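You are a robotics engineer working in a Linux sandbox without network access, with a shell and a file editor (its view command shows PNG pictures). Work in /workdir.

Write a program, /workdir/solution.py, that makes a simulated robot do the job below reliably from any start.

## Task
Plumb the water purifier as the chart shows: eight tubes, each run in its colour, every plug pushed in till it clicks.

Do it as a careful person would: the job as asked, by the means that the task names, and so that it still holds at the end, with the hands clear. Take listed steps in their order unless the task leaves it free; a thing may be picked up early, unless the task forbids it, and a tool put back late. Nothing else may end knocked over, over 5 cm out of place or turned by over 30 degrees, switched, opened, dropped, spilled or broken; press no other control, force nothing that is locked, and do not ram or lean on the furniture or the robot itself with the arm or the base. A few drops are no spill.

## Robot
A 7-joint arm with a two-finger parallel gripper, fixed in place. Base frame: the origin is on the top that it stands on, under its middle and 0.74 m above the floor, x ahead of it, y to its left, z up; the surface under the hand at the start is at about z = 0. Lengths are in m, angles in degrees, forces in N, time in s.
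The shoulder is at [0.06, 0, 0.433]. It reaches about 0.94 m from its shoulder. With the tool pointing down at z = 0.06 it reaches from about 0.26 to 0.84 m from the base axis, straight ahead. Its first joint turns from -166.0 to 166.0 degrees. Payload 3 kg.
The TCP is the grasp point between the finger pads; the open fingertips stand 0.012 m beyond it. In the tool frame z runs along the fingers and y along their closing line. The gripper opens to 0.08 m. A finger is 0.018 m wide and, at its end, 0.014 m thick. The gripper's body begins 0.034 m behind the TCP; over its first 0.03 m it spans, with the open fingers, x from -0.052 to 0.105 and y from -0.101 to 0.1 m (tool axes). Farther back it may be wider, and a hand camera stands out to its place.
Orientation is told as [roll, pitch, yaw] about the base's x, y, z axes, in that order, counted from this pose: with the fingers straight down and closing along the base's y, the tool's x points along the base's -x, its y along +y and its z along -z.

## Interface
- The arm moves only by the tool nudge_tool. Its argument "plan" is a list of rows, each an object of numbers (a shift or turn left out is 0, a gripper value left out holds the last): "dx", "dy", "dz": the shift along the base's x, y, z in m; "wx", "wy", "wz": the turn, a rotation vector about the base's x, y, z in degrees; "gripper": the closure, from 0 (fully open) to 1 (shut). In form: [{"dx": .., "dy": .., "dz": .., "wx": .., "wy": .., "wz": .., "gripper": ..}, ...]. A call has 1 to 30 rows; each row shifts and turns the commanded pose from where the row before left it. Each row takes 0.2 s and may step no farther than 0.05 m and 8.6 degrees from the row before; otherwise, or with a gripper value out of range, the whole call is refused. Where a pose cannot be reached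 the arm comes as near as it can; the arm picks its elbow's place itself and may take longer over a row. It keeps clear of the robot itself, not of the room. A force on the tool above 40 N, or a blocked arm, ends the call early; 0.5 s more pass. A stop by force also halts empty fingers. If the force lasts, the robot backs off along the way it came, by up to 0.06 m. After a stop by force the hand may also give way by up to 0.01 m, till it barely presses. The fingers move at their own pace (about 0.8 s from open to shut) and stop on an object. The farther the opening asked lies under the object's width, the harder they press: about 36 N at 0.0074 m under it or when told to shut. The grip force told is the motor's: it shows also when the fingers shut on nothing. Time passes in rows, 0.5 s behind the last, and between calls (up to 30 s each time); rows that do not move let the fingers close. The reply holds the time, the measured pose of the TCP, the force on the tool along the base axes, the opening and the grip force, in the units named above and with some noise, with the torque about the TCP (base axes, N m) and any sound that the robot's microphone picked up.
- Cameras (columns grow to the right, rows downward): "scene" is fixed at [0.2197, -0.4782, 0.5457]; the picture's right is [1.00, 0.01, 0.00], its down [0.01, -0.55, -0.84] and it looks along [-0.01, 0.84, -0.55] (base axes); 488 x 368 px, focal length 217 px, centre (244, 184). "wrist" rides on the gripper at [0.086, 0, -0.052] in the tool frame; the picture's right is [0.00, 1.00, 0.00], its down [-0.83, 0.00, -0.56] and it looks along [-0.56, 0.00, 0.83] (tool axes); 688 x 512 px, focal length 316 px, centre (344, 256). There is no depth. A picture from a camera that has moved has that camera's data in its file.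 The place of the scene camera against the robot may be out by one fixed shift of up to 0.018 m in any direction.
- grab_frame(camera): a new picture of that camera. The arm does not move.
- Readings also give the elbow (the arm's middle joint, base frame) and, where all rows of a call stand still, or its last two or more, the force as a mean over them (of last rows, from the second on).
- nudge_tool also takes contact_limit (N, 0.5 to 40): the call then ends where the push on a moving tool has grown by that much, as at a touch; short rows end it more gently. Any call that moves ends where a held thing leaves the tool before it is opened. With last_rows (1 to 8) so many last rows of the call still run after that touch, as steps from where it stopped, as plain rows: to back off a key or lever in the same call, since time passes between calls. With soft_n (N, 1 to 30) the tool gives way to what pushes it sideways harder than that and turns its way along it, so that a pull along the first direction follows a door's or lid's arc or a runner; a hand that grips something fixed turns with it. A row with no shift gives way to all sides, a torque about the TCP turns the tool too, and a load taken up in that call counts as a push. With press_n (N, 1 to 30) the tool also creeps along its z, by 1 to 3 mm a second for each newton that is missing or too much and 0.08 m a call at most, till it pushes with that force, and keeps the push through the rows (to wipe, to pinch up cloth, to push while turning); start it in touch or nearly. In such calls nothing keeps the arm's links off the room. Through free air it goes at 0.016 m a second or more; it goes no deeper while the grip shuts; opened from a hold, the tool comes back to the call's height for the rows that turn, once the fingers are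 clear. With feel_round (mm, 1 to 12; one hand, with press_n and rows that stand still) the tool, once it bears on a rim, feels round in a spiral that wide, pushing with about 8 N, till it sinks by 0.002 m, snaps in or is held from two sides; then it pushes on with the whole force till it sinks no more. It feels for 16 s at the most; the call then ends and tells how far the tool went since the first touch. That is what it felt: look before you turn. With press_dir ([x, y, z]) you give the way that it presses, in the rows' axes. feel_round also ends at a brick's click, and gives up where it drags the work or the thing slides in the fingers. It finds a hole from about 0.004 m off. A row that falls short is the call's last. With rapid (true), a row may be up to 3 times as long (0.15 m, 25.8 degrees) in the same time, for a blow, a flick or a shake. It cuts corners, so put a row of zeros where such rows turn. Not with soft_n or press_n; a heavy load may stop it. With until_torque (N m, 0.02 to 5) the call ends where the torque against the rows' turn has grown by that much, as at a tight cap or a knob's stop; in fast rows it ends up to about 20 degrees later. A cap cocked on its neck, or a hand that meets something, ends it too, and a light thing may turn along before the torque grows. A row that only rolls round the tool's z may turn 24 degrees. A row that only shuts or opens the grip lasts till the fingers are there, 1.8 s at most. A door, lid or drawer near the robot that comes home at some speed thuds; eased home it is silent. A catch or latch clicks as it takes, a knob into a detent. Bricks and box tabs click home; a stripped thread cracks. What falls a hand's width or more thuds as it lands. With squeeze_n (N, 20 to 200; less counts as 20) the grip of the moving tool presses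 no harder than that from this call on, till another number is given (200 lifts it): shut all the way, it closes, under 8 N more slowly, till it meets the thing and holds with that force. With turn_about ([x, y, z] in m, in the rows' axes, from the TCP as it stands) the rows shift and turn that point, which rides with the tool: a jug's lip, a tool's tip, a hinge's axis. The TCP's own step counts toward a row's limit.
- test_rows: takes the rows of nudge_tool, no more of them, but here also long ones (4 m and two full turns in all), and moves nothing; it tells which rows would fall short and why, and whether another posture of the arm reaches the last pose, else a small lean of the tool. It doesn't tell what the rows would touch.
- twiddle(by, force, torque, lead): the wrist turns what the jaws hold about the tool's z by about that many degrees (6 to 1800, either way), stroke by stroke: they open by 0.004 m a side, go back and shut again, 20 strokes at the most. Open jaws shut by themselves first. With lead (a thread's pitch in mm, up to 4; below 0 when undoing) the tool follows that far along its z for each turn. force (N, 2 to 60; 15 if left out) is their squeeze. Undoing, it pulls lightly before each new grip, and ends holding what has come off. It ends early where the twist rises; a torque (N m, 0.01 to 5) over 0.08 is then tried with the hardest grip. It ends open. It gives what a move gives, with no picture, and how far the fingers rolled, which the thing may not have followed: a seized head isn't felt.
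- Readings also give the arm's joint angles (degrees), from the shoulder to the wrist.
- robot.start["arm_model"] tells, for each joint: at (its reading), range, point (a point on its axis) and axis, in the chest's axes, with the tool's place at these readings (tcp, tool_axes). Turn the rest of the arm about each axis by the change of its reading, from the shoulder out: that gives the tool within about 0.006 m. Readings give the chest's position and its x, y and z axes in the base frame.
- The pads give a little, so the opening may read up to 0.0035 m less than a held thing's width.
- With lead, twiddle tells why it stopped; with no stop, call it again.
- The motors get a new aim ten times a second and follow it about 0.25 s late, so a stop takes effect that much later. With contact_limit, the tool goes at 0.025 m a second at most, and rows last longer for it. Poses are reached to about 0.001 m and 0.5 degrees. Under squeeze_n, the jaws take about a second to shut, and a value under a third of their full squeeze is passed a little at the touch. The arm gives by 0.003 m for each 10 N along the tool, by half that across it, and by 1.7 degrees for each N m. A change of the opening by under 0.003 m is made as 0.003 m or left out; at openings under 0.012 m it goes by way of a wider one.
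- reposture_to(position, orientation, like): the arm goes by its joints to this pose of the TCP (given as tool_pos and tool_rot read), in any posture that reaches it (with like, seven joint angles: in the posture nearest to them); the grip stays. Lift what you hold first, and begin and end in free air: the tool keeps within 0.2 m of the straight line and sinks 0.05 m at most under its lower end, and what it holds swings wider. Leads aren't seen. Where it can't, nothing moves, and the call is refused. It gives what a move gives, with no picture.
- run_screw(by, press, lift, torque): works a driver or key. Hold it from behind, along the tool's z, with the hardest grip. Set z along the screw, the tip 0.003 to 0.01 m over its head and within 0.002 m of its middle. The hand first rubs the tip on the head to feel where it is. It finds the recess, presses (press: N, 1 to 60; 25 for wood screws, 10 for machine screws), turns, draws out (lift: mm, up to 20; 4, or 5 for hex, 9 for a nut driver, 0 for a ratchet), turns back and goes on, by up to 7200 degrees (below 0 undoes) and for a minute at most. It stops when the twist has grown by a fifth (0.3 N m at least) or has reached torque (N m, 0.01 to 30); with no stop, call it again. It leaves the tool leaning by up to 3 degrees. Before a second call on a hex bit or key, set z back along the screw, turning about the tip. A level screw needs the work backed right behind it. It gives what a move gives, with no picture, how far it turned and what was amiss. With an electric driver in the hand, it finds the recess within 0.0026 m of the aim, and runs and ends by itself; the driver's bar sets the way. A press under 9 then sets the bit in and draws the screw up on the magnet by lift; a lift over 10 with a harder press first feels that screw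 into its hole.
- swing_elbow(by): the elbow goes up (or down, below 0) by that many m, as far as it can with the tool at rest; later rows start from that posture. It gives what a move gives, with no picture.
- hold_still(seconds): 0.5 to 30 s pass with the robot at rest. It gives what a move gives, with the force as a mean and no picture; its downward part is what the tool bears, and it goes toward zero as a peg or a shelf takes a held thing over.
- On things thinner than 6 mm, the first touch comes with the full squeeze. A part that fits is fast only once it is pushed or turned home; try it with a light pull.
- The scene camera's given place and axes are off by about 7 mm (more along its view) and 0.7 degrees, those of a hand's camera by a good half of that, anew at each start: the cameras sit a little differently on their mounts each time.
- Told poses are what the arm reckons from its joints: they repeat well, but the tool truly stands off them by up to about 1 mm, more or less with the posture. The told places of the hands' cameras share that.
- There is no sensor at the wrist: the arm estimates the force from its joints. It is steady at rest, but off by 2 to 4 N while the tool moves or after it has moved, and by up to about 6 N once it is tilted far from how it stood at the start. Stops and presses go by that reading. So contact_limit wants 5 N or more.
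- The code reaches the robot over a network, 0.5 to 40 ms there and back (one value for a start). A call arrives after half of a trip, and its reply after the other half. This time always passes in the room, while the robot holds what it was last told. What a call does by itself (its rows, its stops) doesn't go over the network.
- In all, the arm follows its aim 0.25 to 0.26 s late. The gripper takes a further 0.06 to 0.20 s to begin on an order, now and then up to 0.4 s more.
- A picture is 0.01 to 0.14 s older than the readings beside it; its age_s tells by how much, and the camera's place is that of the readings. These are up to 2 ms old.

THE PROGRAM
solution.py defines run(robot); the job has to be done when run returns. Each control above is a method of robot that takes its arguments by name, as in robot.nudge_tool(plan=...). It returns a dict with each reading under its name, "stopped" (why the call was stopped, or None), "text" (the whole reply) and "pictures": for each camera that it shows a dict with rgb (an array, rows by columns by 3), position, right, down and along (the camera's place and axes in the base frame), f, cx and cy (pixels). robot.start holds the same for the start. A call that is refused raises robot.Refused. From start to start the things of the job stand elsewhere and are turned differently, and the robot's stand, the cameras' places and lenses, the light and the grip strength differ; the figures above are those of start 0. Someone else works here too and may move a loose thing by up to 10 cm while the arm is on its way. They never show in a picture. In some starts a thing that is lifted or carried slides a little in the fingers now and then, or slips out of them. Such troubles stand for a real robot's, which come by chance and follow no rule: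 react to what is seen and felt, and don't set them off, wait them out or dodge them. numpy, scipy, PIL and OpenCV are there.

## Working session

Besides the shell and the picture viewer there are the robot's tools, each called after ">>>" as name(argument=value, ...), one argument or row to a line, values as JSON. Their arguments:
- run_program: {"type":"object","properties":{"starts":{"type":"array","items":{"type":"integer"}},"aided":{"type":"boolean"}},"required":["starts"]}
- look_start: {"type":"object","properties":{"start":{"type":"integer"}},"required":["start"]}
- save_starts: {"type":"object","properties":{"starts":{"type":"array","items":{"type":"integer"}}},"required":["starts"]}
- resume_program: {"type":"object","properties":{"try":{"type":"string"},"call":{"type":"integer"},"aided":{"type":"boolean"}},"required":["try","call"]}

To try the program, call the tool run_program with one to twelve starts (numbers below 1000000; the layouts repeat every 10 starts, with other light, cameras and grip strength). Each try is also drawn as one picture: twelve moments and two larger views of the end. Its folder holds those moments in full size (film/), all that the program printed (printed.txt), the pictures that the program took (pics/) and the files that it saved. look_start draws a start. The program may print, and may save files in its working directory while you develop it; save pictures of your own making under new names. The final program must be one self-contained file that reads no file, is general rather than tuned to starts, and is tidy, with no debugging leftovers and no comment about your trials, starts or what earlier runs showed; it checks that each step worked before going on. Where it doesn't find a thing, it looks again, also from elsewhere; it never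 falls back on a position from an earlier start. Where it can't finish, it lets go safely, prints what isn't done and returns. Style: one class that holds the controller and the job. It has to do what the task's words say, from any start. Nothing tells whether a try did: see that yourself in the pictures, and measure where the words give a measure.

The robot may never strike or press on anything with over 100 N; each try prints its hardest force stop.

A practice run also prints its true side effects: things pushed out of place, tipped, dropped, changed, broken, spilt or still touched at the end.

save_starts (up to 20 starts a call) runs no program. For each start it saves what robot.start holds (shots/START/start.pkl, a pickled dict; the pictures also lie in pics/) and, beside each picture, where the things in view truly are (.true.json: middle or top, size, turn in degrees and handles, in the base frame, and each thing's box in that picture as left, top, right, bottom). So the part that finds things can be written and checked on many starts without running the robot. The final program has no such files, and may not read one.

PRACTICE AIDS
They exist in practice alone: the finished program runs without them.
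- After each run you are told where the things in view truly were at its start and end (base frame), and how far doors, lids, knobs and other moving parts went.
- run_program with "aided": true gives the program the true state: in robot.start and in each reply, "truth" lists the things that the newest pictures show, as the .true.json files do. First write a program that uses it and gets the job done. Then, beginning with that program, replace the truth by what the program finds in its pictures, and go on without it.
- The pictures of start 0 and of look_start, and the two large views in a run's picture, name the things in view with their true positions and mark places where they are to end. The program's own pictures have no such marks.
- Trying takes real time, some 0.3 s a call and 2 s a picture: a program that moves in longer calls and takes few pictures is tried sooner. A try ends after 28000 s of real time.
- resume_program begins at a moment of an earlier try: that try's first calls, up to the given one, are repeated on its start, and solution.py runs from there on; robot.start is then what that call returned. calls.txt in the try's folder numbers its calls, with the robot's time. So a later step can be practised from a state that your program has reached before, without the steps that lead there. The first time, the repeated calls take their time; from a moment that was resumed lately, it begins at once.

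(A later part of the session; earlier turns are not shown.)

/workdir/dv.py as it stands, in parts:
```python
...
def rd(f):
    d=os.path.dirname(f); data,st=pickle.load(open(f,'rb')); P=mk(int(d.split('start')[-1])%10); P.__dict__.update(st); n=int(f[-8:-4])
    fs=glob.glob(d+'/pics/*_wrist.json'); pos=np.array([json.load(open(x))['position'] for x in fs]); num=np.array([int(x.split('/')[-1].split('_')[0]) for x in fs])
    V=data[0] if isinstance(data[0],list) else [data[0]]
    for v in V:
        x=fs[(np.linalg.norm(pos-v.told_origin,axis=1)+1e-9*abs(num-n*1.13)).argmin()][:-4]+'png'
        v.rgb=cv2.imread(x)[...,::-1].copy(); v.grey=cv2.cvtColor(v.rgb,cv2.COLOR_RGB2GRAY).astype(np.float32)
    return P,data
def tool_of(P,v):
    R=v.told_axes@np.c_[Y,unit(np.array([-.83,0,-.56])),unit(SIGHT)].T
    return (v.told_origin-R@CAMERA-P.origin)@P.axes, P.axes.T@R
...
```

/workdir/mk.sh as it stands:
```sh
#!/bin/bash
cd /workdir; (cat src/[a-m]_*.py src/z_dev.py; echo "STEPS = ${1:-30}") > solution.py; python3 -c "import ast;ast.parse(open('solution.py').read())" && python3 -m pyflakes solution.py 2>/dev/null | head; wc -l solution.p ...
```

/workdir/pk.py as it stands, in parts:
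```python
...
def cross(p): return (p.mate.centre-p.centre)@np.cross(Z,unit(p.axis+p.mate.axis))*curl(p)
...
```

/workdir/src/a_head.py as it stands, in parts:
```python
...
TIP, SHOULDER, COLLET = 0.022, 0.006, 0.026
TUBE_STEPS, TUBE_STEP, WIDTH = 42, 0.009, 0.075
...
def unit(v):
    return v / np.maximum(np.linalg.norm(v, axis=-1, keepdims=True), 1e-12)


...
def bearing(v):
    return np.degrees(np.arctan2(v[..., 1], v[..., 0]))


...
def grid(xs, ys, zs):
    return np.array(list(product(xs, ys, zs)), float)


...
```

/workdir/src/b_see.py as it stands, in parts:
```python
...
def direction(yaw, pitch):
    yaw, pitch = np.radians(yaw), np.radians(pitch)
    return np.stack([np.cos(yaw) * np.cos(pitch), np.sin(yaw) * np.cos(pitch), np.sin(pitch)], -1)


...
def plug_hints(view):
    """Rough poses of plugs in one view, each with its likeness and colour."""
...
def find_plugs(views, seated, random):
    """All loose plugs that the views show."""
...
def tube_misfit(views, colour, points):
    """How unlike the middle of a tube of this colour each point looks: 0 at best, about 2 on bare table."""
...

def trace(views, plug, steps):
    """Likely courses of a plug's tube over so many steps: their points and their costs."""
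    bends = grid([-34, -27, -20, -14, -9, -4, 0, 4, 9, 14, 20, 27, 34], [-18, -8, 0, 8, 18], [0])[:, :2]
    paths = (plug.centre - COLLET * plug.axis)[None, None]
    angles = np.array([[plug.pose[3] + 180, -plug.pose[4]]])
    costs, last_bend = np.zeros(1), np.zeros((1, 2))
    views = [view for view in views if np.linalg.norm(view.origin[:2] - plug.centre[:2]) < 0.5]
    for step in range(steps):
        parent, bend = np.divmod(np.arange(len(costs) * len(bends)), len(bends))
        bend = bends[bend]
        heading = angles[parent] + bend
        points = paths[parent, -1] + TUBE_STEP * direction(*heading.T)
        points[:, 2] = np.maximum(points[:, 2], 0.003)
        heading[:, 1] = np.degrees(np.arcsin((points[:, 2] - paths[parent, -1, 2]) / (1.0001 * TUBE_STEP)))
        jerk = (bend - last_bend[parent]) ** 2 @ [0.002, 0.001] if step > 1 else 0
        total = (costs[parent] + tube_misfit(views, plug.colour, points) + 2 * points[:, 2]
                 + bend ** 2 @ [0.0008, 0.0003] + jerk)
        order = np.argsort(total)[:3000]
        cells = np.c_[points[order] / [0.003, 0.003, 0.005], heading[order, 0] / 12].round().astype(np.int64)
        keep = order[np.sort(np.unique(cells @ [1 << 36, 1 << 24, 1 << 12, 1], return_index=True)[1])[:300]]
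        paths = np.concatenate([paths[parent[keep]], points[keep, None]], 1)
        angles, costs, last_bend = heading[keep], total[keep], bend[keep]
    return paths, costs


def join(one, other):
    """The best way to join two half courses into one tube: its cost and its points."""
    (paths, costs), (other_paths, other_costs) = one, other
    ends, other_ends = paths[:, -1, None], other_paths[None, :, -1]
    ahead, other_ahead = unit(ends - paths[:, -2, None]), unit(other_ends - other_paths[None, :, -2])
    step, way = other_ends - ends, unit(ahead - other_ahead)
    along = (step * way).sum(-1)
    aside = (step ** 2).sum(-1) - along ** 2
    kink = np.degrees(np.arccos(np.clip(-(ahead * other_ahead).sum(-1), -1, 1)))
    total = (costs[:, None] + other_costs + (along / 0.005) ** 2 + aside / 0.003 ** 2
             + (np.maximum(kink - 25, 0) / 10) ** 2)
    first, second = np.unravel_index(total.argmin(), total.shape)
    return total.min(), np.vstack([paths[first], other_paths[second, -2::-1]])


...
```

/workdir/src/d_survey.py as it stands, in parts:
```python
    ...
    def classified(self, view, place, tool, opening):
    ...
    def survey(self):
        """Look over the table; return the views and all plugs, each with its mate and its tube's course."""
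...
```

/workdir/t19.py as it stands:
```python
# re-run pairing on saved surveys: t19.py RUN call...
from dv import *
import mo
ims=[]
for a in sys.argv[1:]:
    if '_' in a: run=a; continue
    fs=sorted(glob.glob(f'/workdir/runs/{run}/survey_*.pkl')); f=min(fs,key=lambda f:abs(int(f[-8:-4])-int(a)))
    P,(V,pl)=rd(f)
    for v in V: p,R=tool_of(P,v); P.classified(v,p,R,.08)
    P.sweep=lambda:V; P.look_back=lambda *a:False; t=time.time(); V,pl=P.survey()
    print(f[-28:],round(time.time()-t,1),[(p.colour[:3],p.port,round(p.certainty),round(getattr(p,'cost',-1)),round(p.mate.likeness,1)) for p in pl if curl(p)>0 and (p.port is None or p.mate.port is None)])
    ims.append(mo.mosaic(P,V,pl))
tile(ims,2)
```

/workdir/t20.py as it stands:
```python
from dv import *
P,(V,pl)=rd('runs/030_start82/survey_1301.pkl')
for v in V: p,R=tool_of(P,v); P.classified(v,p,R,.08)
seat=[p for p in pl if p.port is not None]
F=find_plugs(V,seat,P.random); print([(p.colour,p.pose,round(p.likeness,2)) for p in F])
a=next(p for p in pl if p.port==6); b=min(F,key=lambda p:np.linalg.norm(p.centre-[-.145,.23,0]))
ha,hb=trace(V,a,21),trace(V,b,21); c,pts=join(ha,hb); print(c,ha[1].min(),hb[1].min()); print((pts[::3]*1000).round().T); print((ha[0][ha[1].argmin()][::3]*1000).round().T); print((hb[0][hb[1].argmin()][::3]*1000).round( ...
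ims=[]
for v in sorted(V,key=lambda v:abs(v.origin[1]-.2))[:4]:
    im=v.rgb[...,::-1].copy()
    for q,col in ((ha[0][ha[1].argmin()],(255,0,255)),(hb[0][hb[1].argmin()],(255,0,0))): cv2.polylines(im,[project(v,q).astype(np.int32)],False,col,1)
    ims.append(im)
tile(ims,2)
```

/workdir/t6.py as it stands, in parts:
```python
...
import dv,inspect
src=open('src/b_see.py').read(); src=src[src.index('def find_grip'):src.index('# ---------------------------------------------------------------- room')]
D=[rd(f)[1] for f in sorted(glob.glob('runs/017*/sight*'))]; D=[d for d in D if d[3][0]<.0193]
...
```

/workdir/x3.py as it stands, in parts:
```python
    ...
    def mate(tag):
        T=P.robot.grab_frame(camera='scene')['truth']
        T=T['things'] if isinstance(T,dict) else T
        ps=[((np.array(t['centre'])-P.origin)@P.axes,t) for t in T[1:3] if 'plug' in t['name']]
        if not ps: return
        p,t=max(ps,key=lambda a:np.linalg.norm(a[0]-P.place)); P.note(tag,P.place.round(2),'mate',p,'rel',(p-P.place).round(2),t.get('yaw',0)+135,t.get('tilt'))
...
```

```bash
cd /workdir && cp -r src old/src_r31pre && python3 - <<'E'
import re
s=open('src/b_see.py').read()
a=s.index('def trace(views'); b=s.index('def join(')
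new='''def trace(views, plug, steps):
    """Likely courses of a plug's tube over so many steps: their points and their costs."""
    bends = grid([-34, -27, -20, -14, -9, -4, 0, 4, 9, 14, 20, 27, 34], [-18, -8, 0, 8, 18], [0])[:, :2]
    paths, aheads = (plug.centre - COLLET * plug.axis)[None, None], -plug.axis[None]
    costs, last_bend = np.zeros(1), np.zeros((1, 2))
    views = [view for view in views if np.linalg.norm(view.origin[:2] - plug.centre[:2]) < 0.5]
    for step in range(steps):
        parent, bend = np.divmod(np.arange(len(costs) * len(bends)), len(bends))
        bend, lefts = bends[bend], unit(np.cross(Z, aheads))
        frames = np.stack([aheads, lefts, np.cross(aheads, lefts)], 1)
        points = paths[parent, -1] + TUBE_STEP * (direction(*bends.T) @ frames).reshape(-1, 3)
        points[:, 2] = np.maximum(points[:, 2], 0.003)
        heading = unit(points - paths[parent, -1])
        jerk = (bend - last_bend[parent]) ** 2 @ [0.002, 0.001] if step > 1 else 0
        total = (costs[parent] + tube_misfit(views, plug.colour, points) + 2 * points[:, 2]
                 + bend ** 2 @ [0.0008, 0.0003] + jerk)
        order = np.argsort(total)[:3000]
        cells = np.c_[points[order] / [0.003, 0.003, 0.005], bearing(heading[order]) / 12].round().astype(np.int64)
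        keep = order[np.sort(np.unique(cells @ [1 << 36, 1 << 24, 1 << 12, 1], return_index=True)[1])[:300]]
        paths = np.concatenate([paths[parent[keep]], points[keep, None]], 1)
        aheads, costs, last_bend = heading[keep], total[keep], bend[keep]
    return paths, costs


'''
open('src/b_see.py','w').write(s[:a]+new+s[b:])
E
./mk.sh 45; cat dv.py | head -40; python3 t20.py; python3 t19.py 030_start82 1301 1199 030_start86 37 030_start87 1011
```

```text
1641 solution.py
import sys,pickle,glob,json,numpy as np,time,os
np.set_printoptions(precision=3,suppress=True,linewidth=220)
for f in sorted(glob.glob('/workdir/src/[a-m]_*.py')): exec(compile(open(f).read(),f,'exec')) if os.path.basename(f)<'c' else None
exec(compile(''.join(open(f).read() for f in sorted(glob.glob('/workdir/src/[c-m]_*.py'))),'cls','exec'))
def pic(run,n):
    d=glob.glob('/workdir/runs/'+run)[0]; p=json.load(open(f'{d}/pics/{n:03d}_wrist.json')); p['rgb']=cv2.imread(f'{d}/pics/{n:03d}_wrist.png')[...,::-1].copy(); return p
def mk(i=0): return Plumber(SimpleNamespace(start=pickle.load(open(f'/workdir/shots/{i}/start.pkl','rb'))))
Plumber.note=lambda s,*a:print(*a)
def rd(f):
    d=os.path.dirname(f); data,st=pickle.load(open(f,'rb')); P=mk(int(d.split('start')[-1])%10); P.__dict__.update(st); n=int(f[-8:-4])
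    fs=glob.glob(d+'/pics/*_wrist.json'); pos=np.array([json.load(open(x))['position'] for x in fs]); num=np.array([int(x.split('/')[-1].split('_')[0]) for x in fs])
    V=data[0] if isinstance(data[0],list) else [data[0]]
    for v in V:
        x=fs[(np.linalg.norm(pos-v.told_origin,axis=1)+1e-9*abs(num-n*1.13)).argmin()][:-4]+'png'
        v.rgb=cv2.imread(x)[...,::-1].copy(); v.grey=cv2.cvtColor(v.rgb,cv2.COLOR_RGB2GRAY).astype(np.float32)
    return P,data
def tool_of(P,v):
    R=v.told_axes@np.c_[Y,unit(np.array([-.83,0,-.56])),unit(SIGHT)].T
    return (v.told_origin-R@CAMERA-P.origin)@P.axes, P.axes.T@R
def tile(ims,c,f='v/a.png'):
    ims=list(ims)
    while len(ims)%c: ims.append(ims[0]*0)
    cv2.imwrite('/workdir/'+f,np.vstack([np.hstack(ims[i:i+c]) for i in range(0,len(ims),c)]))
def at_call(P,d,n):
    import ast
    for l in open(glob.glob('/workdir/runs/'+d)[0]+'/trace.txt'):
        if int(l.split()[0])<=n: last=l
    D={x.split(':')[0]:x.split(':',1)[1] for x in ast.literal_eval(last.split('=>')[1].strip()) if ':' in x}
    P.last={k:ast.literal_eval(D[k].strip()) for k in ('tool_pos','tool_rot','joint angles','force','grip_width')}
[('red', array([-0.298,  0.362,  0.009, 27.88 ,  0.913]), np.float64(1.0)), ('red', array([-0.269,  0.274,  0.009,  8.716,  1.731]), np.float64(0.99)), ('yellow', array([-0.29 ,  0.187,  0.008,  4.087,  2.097]), np.float64(0.98)), ('yellow', array([ -0.135,   0.234,   0.008, 335.476,   1.2  ]), np.float64(0.99)), ('yellow', array([-0.305,  0.223,  0.01 , 35.145,  6.551]), np.float64(0.96))]
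16.842779256396668 5.976846708564812 9.348793315258284
[[ -32.  -58.  -82. -106. -130. -151. -172. -182. -177. -177. -186. -199. -200. -183. -159.]
 [  72.   79.   91.  102.  115.  130.  145.  170.  194.  218.  242.  261.  265.  256.  245.]
 [  40.   42.   46.   50.   54.   52.   45.   39.   48.   61.   64.   51.   25.    8.    7.]]
[[ -32.  -58.  -82. -106. -130. -151. -172. -183.]
 [  72.   79.   91.  102.  115.  131.  148.  172.]
 [  40.   42.   46.   50.   52.   47.   47.   47.]]
[[-159. -183. -200. -199. -186. -177. -177. -182.]
 [ 245.  256.  265.  261.  242.  218.  194.  171.]
 [   7.    8.   25.   51.   64.   61.   48.   35.]]
/030_start82/survey_1301.pkl 3.0 [('red', None, 132, 26, np.float64(1.0)), ('yel', 6, 141, 17, np.float64(1.0)), ('yel', None, 108, 38, np.float64(1.0))]
/030_start82/survey_1199.pkl 2.7 [('red', None, 139, 19, np.float64(1.0)), ('yel', 6, 62, 41, np.float64(0.7)), ('yel', None, 111, 31, np.float64(1.0))]
/030_start86/survey_0037.pkl 4.1 [('red', None, 139, 16, np.float64(1.0)), ('yel', None, 127, 13, np.float64(0.9)), ('yel', None, 78, 58, np.float64(0.9)), ('yel', None, 139, 12, np.float64(1.0)), ('bla', None, 92, 26, np.float64(0.9)), ('blu', None, 136, 15, np.float64(1.0)), ('blu', None, 142, 14, np.float64(1.0)), ('blu', None, 0, -1, 0)]
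/030_start87/survey_1011.pkl 3.2 [('red', None, 0, -1, np.float64(1.0)), ('yel', None, 25, 11, np.float64(1.0)), ('yel', None, 102, 47, np.float64(1.0)), ('yel', None, 25, 15, np.float64(1.0))]
```

View /workdir/v/a.png

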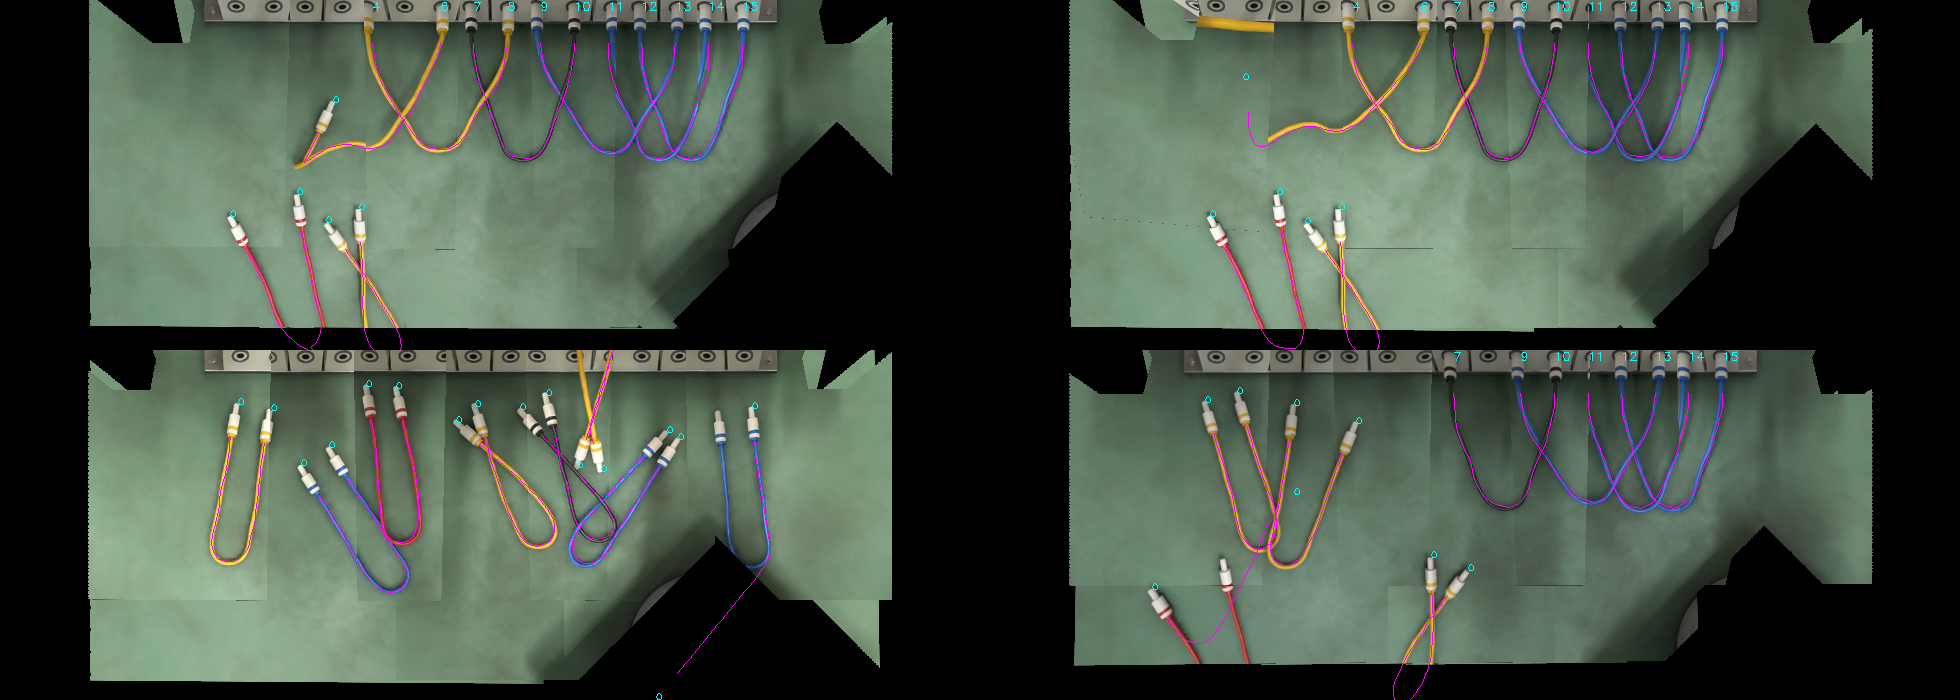

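```bash
cd /workdir && cat > t21.py <<'E'
from dv import *
for f,xy in (('runs/030_start86/survey_0037.pkl',(-.075,-.305)),('runs/030_start87/survey_1011.pkl',(-.3,.36))):
    P,(V,pl)=rd(f)
    for v in V: p,R=tool_of(P,v); P.classified(v,p,R,.08)
    seat=[p for p in pl if p.port is not None]
    print('orig',[(p.colour,p.pose,round(p.likeness,2)) for p in pl if np.linalg.norm(p.centre[:2]-xy)<.06])
    H=[h for v in V for h in plug_hints(v)]
    for h in H:
        if np.linalg.norm(h[2][:2]-xy)<.04: print(round(h[0],2),h[1],h[2],h[3].origin)
    F=find_plugs(V,seat,P.random); print([(p.colour,p.pose,round(p.likeness,2)) for p in F if np.linalg.norm(p.centre[:2]-xy)<.12])
E
python3 t21.py
```

```text
orig [('blue', array([-0.081, -0.327,  0.009,  5.295, -3.443]), np.float64(0.99))]
0.49 blue [-0.091 -0.33   0.008  0.     0.   ] [-0.178 -0.119  0.298]
0.7 blue [-0.083 -0.327  0.008  0.     0.   ] [-0.178 -0.119  0.298]
0.52 blue [-0.091 -0.329  0.008  0.     0.   ] [-0.178 -0.345  0.298]
0.68 blue [-0.082 -0.326  0.008  0.     0.   ] [-0.178 -0.345  0.298]
[('blue', array([ -0.103,  -0.237,   0.008, 317.939,   1.256]), np.float64(0.99)), ('blue', array([ -0.116,  -0.256,   0.007, 326.667,   0.454]), np.float64(0.99)), ('blue', array([-0.075, -0.374,  0.008,  4.608, -2.79 ]), np.float64(1.0)), ('blue', array([-0.081, -0.327,  0.008,  5.379, -3.328]), np.float64(0.99))]
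orig []
0.64 red [-0.291  0.35   0.008 15.     0.   ] [-0.165  0.336  0.281]
0.58 red [-0.291  0.35   0.008 15.     0.   ] [-0.165  0.336  0.281]
0.82 red [-0.292  0.35   0.008 15.     0.   ] [-0.178  0.25   0.291]
0.73 red [-0.291  0.351  0.008 15.     0.   ] [-0.166  0.133  0.281]
[('red', array([-0.33 ,  0.445,  0.009, 30.917,  3.157]), np.float64(1.0)), ('red', array([-0.29 ,  0.349,  0.009, 14.067, -8.03 ]), np.float64(0.99))]
```

```bash
cd /workdir && python3 - <<'E'
s=open('src/b_see.py').read()
old=s[s.index("        order = np.argsort(total)[:3000]"):s.index("        paths = np.concatenate([paths[parent[keep]]")]
new='''        order = np.argsort(total)[:8000]
        cells = np.c_[points[order] / [0.003, 0.003, 0.005], bearing(heading[order]) / 12].round()
        in_space, in_plan = cells @ [1e9, 1e6, 1e3, 1], (cells // [2, 2, 1, 1]) @ [1e9, 1e6, 0, 1]
        keep = order[np.union1d(*(np.sort(np.unique(key, return_index=True)[1])[:200] for key in (in_space, in_plan)))]
'''
open('src/b_see.py','w').write(s.replace(old,new))
E
python3 t19.py 030_start82 1301 1199 030_start86 37 030_start87 1011
```

```text
/030_start82/survey_1301.pkl 3.6 [('red', None, 136, 22, np.float64(1.0)), ('yel', 6, 141, 17, np.float64(1.0)), ('yel', None, 113, 34, np.float64(1.0))]
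/030_start82/survey_1199.pkl 3.5 [('red', None, 139, 18, np.float64(1.0)), ('yel', 6, 62, 40, np.float64(0.7)), ('yel', None, 116, 26, np.float64(1.0))]
/030_start86/survey_0037.pkl 4.6 [('red', None, 139, 16, np.float64(1.0)), ('yel', None, 127, 13, np.float64(0.9)), ('yel', None, 139, 12, np.float64(1.0)), ('yel', None, 83, 54, np.float64(1.0)), ('bla', None, 92, 26, np.float64(0.9)), ('blu', None, 136, 15, np.float64(1.0)), ('blu', None, 141, 15, np.float64(1.0)), ('blu', None, 138, 19, np.float64(1.0))]
/030_start87/survey_1011.pkl 3.8 [('red', None, 0, -1, np.float64(1.0)), ('yel', None, 16, 11, np.float64(1.0)), ('yel', None, 104, 45, np.float64(1.0)), ('yel', None, 16, 15, np.float64(1.0))]
```

```bash
cd /workdir && cat > t22.py <<'E'
# regression: re-run survey on saved surveys and compare with the saved pairing
from dv import *
import random as R
fs=sorted(glob.glob(f'/workdir/runs/{sys.argv[1]}/survey_*.pkl')); R.seed(int(sys.argv[3])); R.shuffle(fs)
for f in fs[:int(sys.argv[2])]:
    P,(V,old)=rd(f)
    for v in V: p,Rr=tool_of(P,v); P.classified(v,p,Rr,.08)
    P.sweep=lambda:V; P.look_back=lambda *a:False; V,pl=P.survey()
    bad=0
    for p in pl:
        o=min(old,key=lambda o:np.linalg.norm(o.centre-p.centre))
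        if np.linalg.norm(o.centre-p.centre)>.01 or np.linalg.norm(o.mate.centre-p.mate.centre)>.01: bad+=1
    L=[p for p in pl if p.port is None]; O=[p for p in old if p.port is None]
    print(f[-27:],bad,len(pl),len(old),'mincert',round(min([p.certainty for p in L],default=99)),round(min([p.certainty for p in O],default=99)),'maxcost',round(max([getattr(p,'cost',999) for p in pl])),round(max([getattr(p,'cost',999) for p in old]))) if bad or len(pl)!=len(old) or min([p.certainty for p in L],default=99)<14 else None
E
(python3 t22.py '030_*' 30 1 > /tmp/a1.txt &  python3 t22.py '030_*' 30 2 > /tmp/a2.txt; wait; cat /tmp/a1.txt /tmp/a2.txt)
```

```text
030_start88/survey_0636.pkl 2 16 16 mincert 77 0 maxcost 52 999
030_start82/survey_1442.pkl 2 16 16 mincert 118 0 maxcost 27 999
030_start87/survey_0602.pkl 2 16 16 mincert 77 0 maxcost 56 999
030_start89/survey_0912.pkl 2 16 16 mincert 0 4 maxcost 999 43
030_start80/survey_0918.pkl 2 16 16 mincert 70 15 maxcost 57 33
030_start82/survey_1404.pkl 2 16 16 mincert 111 0 maxcost 33 999
030_start86/survey_0258.pkl 2 16 16 mincert 72 0 maxcost 54 999
030_start87/survey_1195.pkl 2 16 16 mincert 0 0 maxcost 999 999
030_start84/survey_0960.pkl 2 16 16 mincert 0 0 maxcost 999 999
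030_start86/survey_0307.pkl 2 16 16 mincert 51 0 maxcost 35 999
030_start86/survey_0967.pkl 0 16 16 mincert 6 4 maxcost 61 50
030_start85/survey_1438.pkl 0 16 16 mincert 14 12 maxcost 106 32
030_start82/survey_0053.pkl 0 16 16 mincert 5 30 maxcost 22 24
030_start85/survey_1106.pkl 2 16 16 mincert 49 0 maxcost 37 999
030_start85/survey_1565.pkl 2 16 16 mincert 44 0 maxcost 31 999
030_start86/survey_0698.pkl 2 16 16 mincert 100 0 maxcost 49 999
030_start85/survey_0108.pkl 0 16 16 mincert 2 4 maxcost 24 25
030_start82/survey_1442.pkl 2 16 16 mincert 118 0 maxcost 27 999
030_start88/survey_1723.pkl 4 16 16 mincert 0 0 maxcost 999 999
030_start86/survey_0227.pkl 2 16 16 mincert 93 0 maxcost 48 999
030_start85/survey_1732.pkl 2 16 16 mincert 44 0 maxcost 30 999
030_start87/survey_0839.pkl 0 16 16 mincert 10 4 maxcost 47 50
030_start89/survey_0398.pkl 0 16 16 mincert 3 5 maxcost 26 25
030_start85/survey_1193.pkl 2 16 16 mincert 31 0 maxcost 41 999
030_start86/survey_0599.pkl 2 16 16 mincert 90 0 maxcost 57 999
030_start84/survey_0651.pkl 2 16 16 mincert 0 0 maxcost 999 999
030_start82/survey_1270.pkl 2 16 16 mincert 111 0 maxcost 35 999
030_start84/survey_0960.pkl 2 16 16 mincert 0 0 maxcost 999 999
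030_start81/survey_0819.pkl 0 16 16 mincert 10 8 maxcost 23 22
030_start84/survey_1230.pkl 2 16 16 mincert 0 0 maxcost 999 999
```

```bash
cd /workdir && python3 t19.py 030_start89 912 030_start84 960 651 030_start88 1723
```

```text
/030_start89/survey_0912.pkl 3.2 [('red', None, 0, -1, 0), ('yel', None, 5, 12, np.float64(1.0)), ('yel', None, 146, 13, np.float64(1.0))]
/030_start84/survey_0960.pkl 3.5 [('red', None, 0, -1, np.float64(1.0)), ('yel', None, 140, 14, np.float64(1.0)), ('yel', None, 148, 11, np.float64(1.0))]
/030_start84/survey_0651.pkl 3.9 [('red', None, 0, -1, np.float64(1.0)), ('yel', None, 120, 22, np.float64(0.9)), ('yel', None, 120, 17, np.float64(0.9)), ('yel', None, 105, 53, np.float64(1.0)), ('bla', None, 98, 34, np.float64(0.9)), ('blu', 13, 145, 14, np.float64(1.0))]
/030_start88/survey_1723.pkl 3.7 [('red', None, 64, 30, np.float64(0.9)), ('yel', None, 0, -1, 1)]
```

View /workdir/v/a.png

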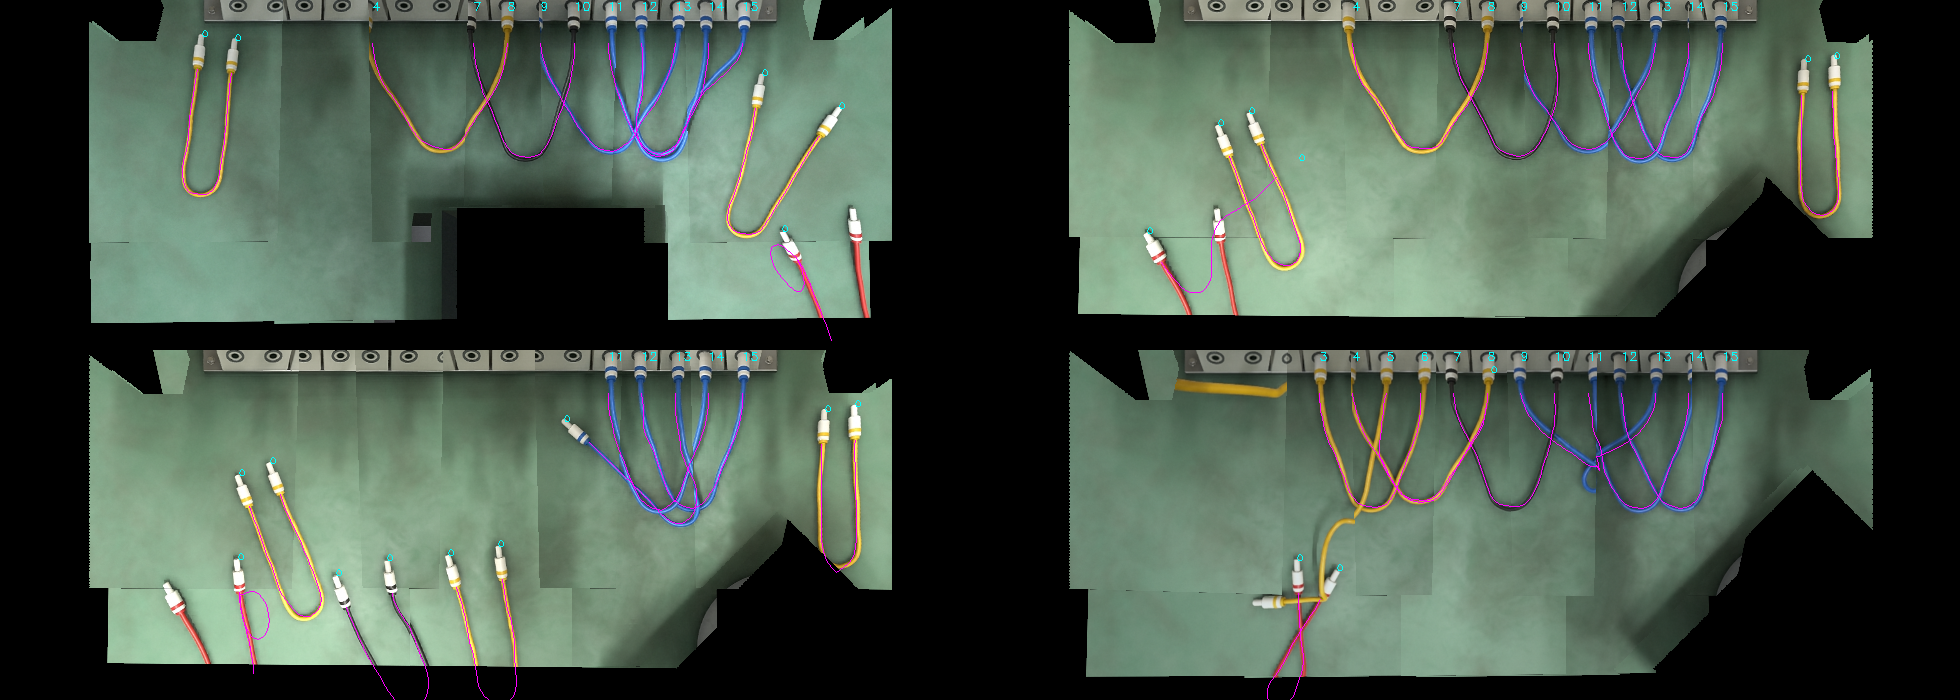

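```bash
cd /workdir && sed -e 's#030_start82/survey_1301#030_start88/survey_1723#; s/p.port==6/p.port==5/; s/\[-.145,.23,0\]/[-.29,.26,0]/' t20.py > t20b.py && python3 t20b.py && python3 lg.py '030_start88' | tail -30
```

```text
[('red', array([-0.291,  0.248,  0.009,  3.052,  3.925]), np.float64(0.82)), ('red', array([ -0.303,   0.202,   0.01 , 331.312,   7.223]), np.float64(0.85)), ('yellow', array([-0.327,  0.291,  0.014, 90.703,  7.932]), np.float64(0.72)), ('blue', array([-0.01 , -0.214,  0.017, 10.124, -6.678]), np.float64(0.56))]
4514.150446573469 12.991202106851881 9.646072074843497
[[ -32.  -58.  -84. -110. -132. -155. -177. -188. -473. -450. -424. -398. -371. -344. -317.]
 [ 120.  126.  133.  137.  127.  114.   99.   75.  219.  232.  238.  240.  244.  245.  246.]
 [  40.   36.   32.   29.   18.   11.   12.   12.    3.    3.    8.   13.   11.    9.    7.]]
[[ -32.  -58.  -84. -110. -128. -148. -171. -186.]
 [ 120.  125.  127.  130.  128.  117.  102.   80.]
 [  40.   40.   46.   41.   21.    8.    7.    7.]]
[[-317. -344. -370. -393. -414. -439. -464. -489.]
 [ 246.  244.  245.  253.  269.  280.  290.  300.]
 [   7.   11.    9.    3.    3.    3.    3.    3.]]
540 blu-13 PARK bla -67,-127,7,-15° st8 g0.1 to -100,-60 0.2 0.38 1
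590 blu-13 PARK bla -102,-57,8,17° st8 g0.1 to -100,-60 0.1 0.38 1
636 blu-13 PARK bla -104,-58,8,28° st8 g0.2 to -100,-60 0.1 0.38 1
685 blu-13 PARK yel -73,41,7,-1° st8 g0.1 to -70,80 0.8 0.38 1
730 blu-13 PARK bla -150,25,10,30° st8 g0.2 to -70,15 0.1 0.38 1
778 blu-13 PARK bla -69,12,19,-22° st8 g0.2 to -100,15 0 0.38 1 |T2 the arm found no way along the row |retrace
833 blu-13 PARK yel -293,103,9,-5° st8 g0.2 to -290,-120 0.6 0.38 1
883 blu-13 PARK bla -99,14,9,-11° st8 g0.2 to -70,15 0.8 0.38 1
929 blu-13 PARK blu -101,279,10,4° st152 g2.4 to -70,325 0.4 0.3 1
973 blu-13 @-90,259,9,-43° H S20,-8,6 e no(-5.9,10.8,-4.9) OK
1047 blu=9 c5 @-129,-132,14,85° L S20,-13,-6 S20,-14,-6 e OK
1110 bla-10 @-122,-76,9,-39° L S20,-10,-0 e OK
1165 bla=7 @-60,10,11,25° L S18,-9,-5 e OK
1213 yel-8 PARK yel -198,292,8,-1° st8 g0.2 to -70,305 0.1 0.38 1
1263 yel-8 @-73,83,8,16° H S22,-9,2 e OK
1325 yel=4 MOVE -71,115,8,44° st62 g1.1 to -90,76 20 0.2 1
1357 yel=4 MOVE -88,114,7,50° st62 g1.1 to -90,76 20 0.2 1
1391 yel=4 @-94,114,7,52° g1.26/20/22 L S24,-8,0 S25,-9,0 e OK
1449 yel-3 PARK red -119,188,8,-2° st44 g0.7 to -290,255 0.6 0.36 1
1499 yel-6 @-101,218,9,-28° H S22,-8,1 e OK
1562 yel=3 @-88,219,8,49° L S22,-9,2 e OK
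1615 yel-5 @-290,-119,12,5° L S18,-9,0 e no(0.7,14.4,-31.0) OK
1677 yel=1 MOVE -141,2,9,-72° st71 g1.4 to -90,270 20 0.1 1 |retrace
1723 yel=1 c0 l0 MOVE -14,-28,39,-9° st44 g8.4 to -90,260 20 0 1 |T carrying was stopped (stopped in row 1: the force on the t
1754 yel=1 @-327,291,12,95° L S17,-10,-8 e OK
1812 red-2 c0 @-291,248,9,3° H S22,-8,0 e OK
1876 red=0 @-80,385,9,48° Lr15 |T it slipped out of the fingers
1910 red=0 MOVE -57,379,7,40° st44 g1.2 to -135,304 0 0.2 1
1948 red=0 @-99,382,7,55° Lr15 S23,-10,1 e OK
```

View /workdir/v/a.png

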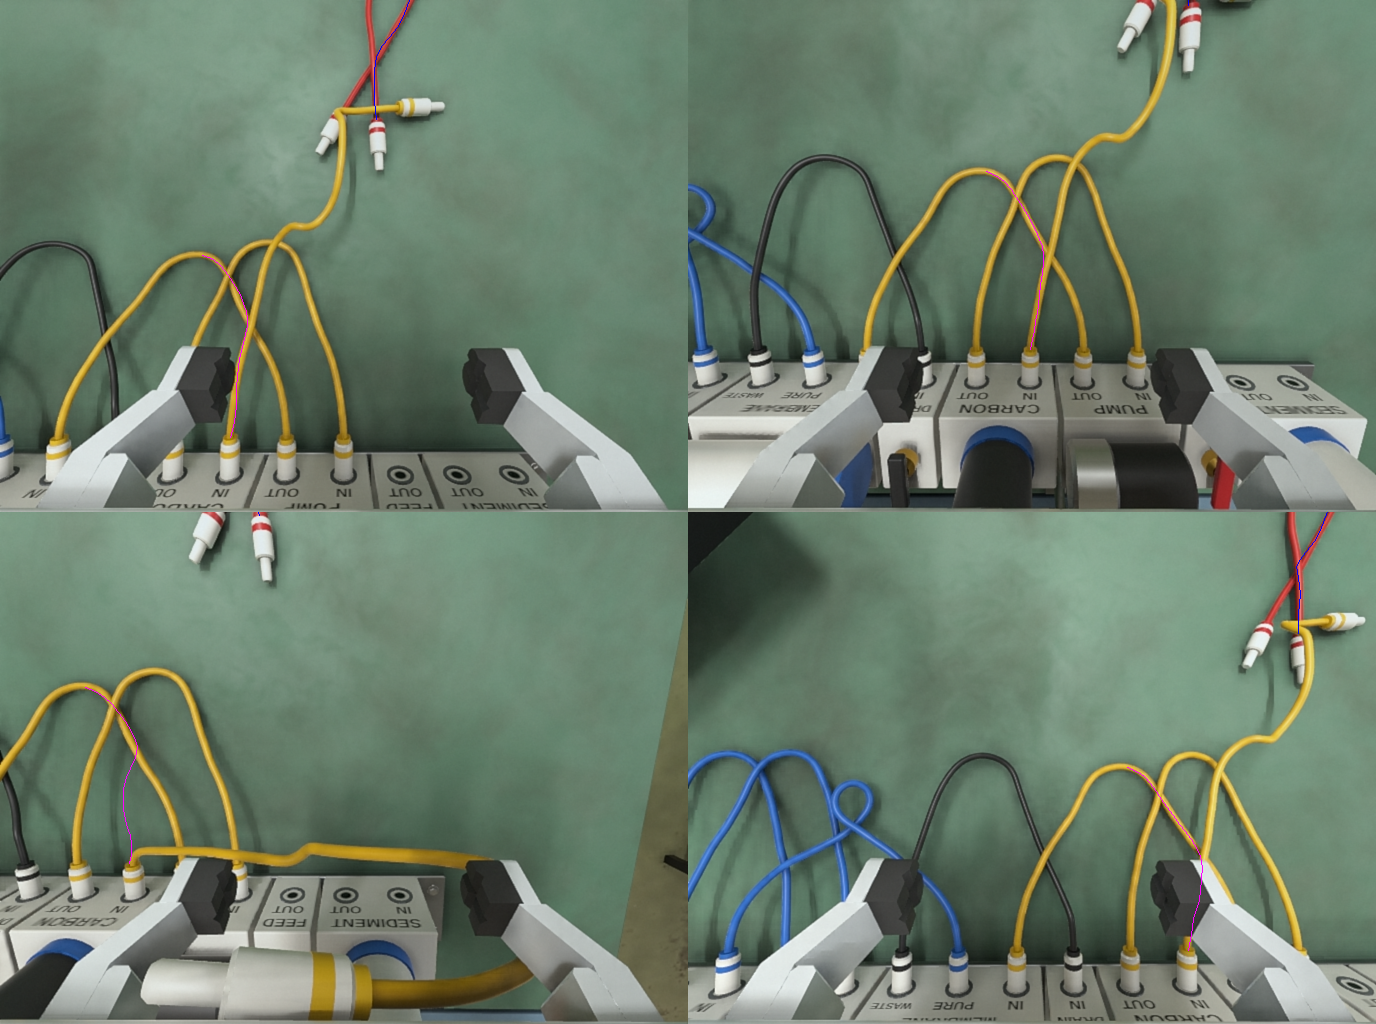

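```bash
cd /workdir && ./mk.sh 6
```

```text
1642 solution.py
```

>>> run_program(
  starts=[83,85,86],
)

```text
start 83: the program ran to its end; ended at 584 s after 381 calls; force stops 0; side effects: none; picture: runs/031_start83/film.png
truly, at the start (base frame, m): red tube middle [0.419, 0.211, 0.004]; stem plug middle [0.527, 0.153, 0.008], turned -129.0 degrees; stem plug middle [0.497, 0.116, 0.008], turned -129.0 degrees; yellow tube middle [0.567, 0.271, 0.009]; stem plug middle [0.688, 0.269, 0.007], turned -97.0 degrees; stem plug middle [0.686, 0.254, 0.008], turned -90.0 degrees; yellow tube middle [0.409, 0.114, 0.004]; stem plug middle [0.507, 0.041, 0.008], turned -138.0 degrees; stem plug middle [0.472, 0.009, 0.008], turned -138.0 degrees; yellow tube middle [0.272, -0.01, 0.004]; stem plug middle [0.362, -0.094, 0.008], turned -144.0 degrees; stem plug middle [0.323, -0.122, 0.008], turned -144.0 degrees; black tube middle [0.339, 0.034, 0.004]; stem plug middle [0.446, -0.025, 0.008], turned -130.0 degrees; stem plug middle [0.415, -0.062, 0.008], turned -130.0 degrees; blue tube middle [0.557, 0.287, 0.009]
truly, at the end (base frame, m): red tube middle [0.419, 0.211, 0.004]; yellow tube middle [0.567, 0.271, 0.009]; yellow tube middle [0.409, 0.114, 0.004]; yellow tube middle [0.272, -0.01, 0.004]; stem plug middle [0.362, -0.094, 0.008], turned -144.0 degrees; black tube middle [0.339, 0.034, 0.004]; blue tube middle [0.557, 0.287, 0.009]; blue tube middle [0.214, -0.181, 0.022]; stem plug middle [0.345, -0.212, 0.04], turned -135.0 degrees; stem plug middle [0.243, -0.314, 0.04], turned -135.0 degrees; blue tube middle [0.254, -0.117, 0.019]; stem plug middle [0.379, -0.178, 0.04], turned -135.0 degrees; stem plug middle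 [0.239, -0.256, 0.008], turned -170.0 degrees
END 3 583.5 170

start 85: the program ran to its end; ended at 527 s after 374 calls; force stops 0; side effects: none; picture: runs/031_start85/film.png
truly, at the start (base frame, m): red tube middle [0.257, -0.044, 0.004]; stem plug middle [0.356, 0.027, 0.008], turned -66.0 degrees; stem plug middle [0.369, -0.002, 0.008], turned -57.0 degrees; yellow tube middle [0.205, 0.084, 0.004]; stem plug middle [0.248, 0.199, 0.008], turned -32.0 degrees; stem plug middle [0.289, 0.173, 0.008], turned -32.0 degrees; yellow tube middle [0.345, -0.022, 0.005]; stem plug middle [0.455, 0.033, 0.007], turned -75.0 degrees; stem plug middle [0.467, -0.014, 0.007], turned -74.0 degrees; yellow tube middle [0.445, -0.241, 0.004]; stem plug middle [0.533, -0.155, 0.008], turned -57.0 degrees; stem plug middle [0.559, -0.196, 0.008], turned -57.0 degrees; black tube middle [0.503, -0.178, 0.01]; stem plug middle [0.53, -0.06, 0.008], turned -29.0 degrees; stem plug middle [0.572, -0.083, 0.008], turned -28.0 degrees; blue tube middle [0.307, 0.004, 0.012]
truly, at the end (base frame, m): red tube middle [0.257, -0.044, 0.004]; yellow tube middle [0.205, 0.084, 0.004]; stem plug middle [0.248, 0.199, 0.008], turned -32.0 degrees; stem plug middle [0.289, 0.173, 0.008], turned -32.0 degrees; yellow tube middle [0.345, -0.023, 0.005]; stem plug middle [0.455, 0.033, 0.007], turned -75.0 degrees; stem plug middle [0.467, -0.014, 0.007], turned -74.0 degrees; yellow tube middle [0.445, -0.24, 0.004]; stem plug middle [0.53, -0.149, 0.008], turned -54.0 degrees; stem plug middle [0.56, -0.196, 0.008], turned -57.0 degrees; black tube middle [0.247, -0.247, 0.006]; stem plug middle [0.33, -0.147, 0.008], turned -55.0 degrees; stem plug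 middle [0.367, -0.228, 0.008], turned -72.0 degrees; blue tube middle [0.643, -0.249, 0.03]; stem plug middle [0.673, -0.116, 0.04], turned -45.0 degrees; stem plug middle [0.775, -0.218, 0.04], turned -45.0 degrees
END 4 527.2 55

start 86: the program ran to its end; ended at 517 s after 346 calls; force stops 0; side effects: none; picture: runs/031_start86/film.png
truly, at the start (base frame, m): red tube middle [0.483, 0.146, 0.005]; stem plug middle [0.596, 0.091, 0.007], turned -125.0 degrees; stem plug middle [0.563, 0.061, 0.007], turned -123.0 degrees; yellow tube middle [0.623, 0.329, 0.004]; stem plug middle [0.712, 0.245, 0.008], turned -144.0 degrees; stem plug middle [0.673, 0.217, 0.008], turned -144.0 degrees; yellow tube middle [0.352, 0.036, 0.006]; stem plug middle [0.465, 0.023, 0.012], turned 93.0 degrees; stem plug middle [0.466, -0.001, 0.01], turned 63.0 degrees; yellow tube middle [0.38, -0.145, 0.083]; stem plug middle [0.326, -0.069, 0.014], turned 40.0 degrees; stem plug middle [0.306, -0.083, 0.015], turned 63.0 degrees; black tube middle [0.297, -0.033, 0.007]; stem plug middle [0.414, -0.052, 0.008], turned 87.0 degrees; stem plug middle [0.404, -0.083, 0.01], turned 58.0 degrees; blue tube middle [0.456, 0.233, 0.004]
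truly, at the end (base frame, m): yellow tube middle [0.623, 0.329, 0.004]; yellow tube middle [0.374, -0.151, 0.081]; black tube middle [0.244, 0.265, 0.004]; blue tube middle [0.213, -0.182, 0.021]; stem plug middle [0.345, -0.212, 0.04], turned -135.0 degrees; stem plug middle [0.243, -0.314, 0.04], turned -135.0 degrees; blue tube middle [0.261, -0.108, 0.021]; stem plug middle [0.261, -0.239, 0.008], turned -161.0 degrees
END 3 517.5 66
```

```bash
cd /workdir && python3 lg.py '031_*'; ./mk.sh 50
```

```text
##### 031_start83 steps 6 refused 3
39 blu-15 |T no way was found to move the tube
58 blu-15 PARK blu -141,-213,8,-16° st8 g0.5 to -290,435 1 0.38 1
118 blu-15 @-63,-377,10,24° H S20,-8,1 e OK
181 blu=12 @-55,-241,8,35° L S20,-8,1 e OK
233 blu-11 @-287,431,9,-7° H S19,-8,1 e OK
311 blu=14 @-93,-295,15,-53° g0.56/10/20 L S20,-13,-8 S18,-12,-7 x x x x x S19,-13,-10 |T the plug does not sit well in the hand

##### 031_start85 steps 6 refused 13
37 blu-15 @-96,-279,7,15° L S19,-7,0 e OK
90 blu=12 c12 @-28,-231,8,28° L S20,-9,1 e OK
138 blu-11 PARK blu -73,-415,17,-45° st44 g1.4 to -270,-185 0.5 0.36 1
201 blu-11 @-77,237,8,20° H S18,-7,1 e no(-0.3,11.2,-12.0) OK
284 blu=14 @-87,-309,8,-44° L S20,-9,0 e OK
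343 blu-13 PARK bla -68,-28,8,15° st8 g0.2 to -270,55 0.6 0.38 1

##### 031_start86 steps 6 refused 0
37 blu-15 PARK blu -103,-237,9,-43° st44 g1.0 to -70,-415 0.2 0.36 1
85 blu-15 @-75,-373,9,8° H S18,-6,4 e no(-5.0,9.1,-8.9) OK
150 blu=12 @-58,-240,7,35° L S19,-8,0 e OK
196 blu-14 PARK bla -99,-26,8,64° st62 g1.6 to -290,75 0.6 0.35 1
259 blu-11 @-73,-417,8,-7° g3.08/-30/25 H S19,-11,-2 S23,-12,-2 S23,-12,-2 e OK
335 blu=14 @-47,-295,10,-26° |T the port is out of reach

1642 solution.py
```

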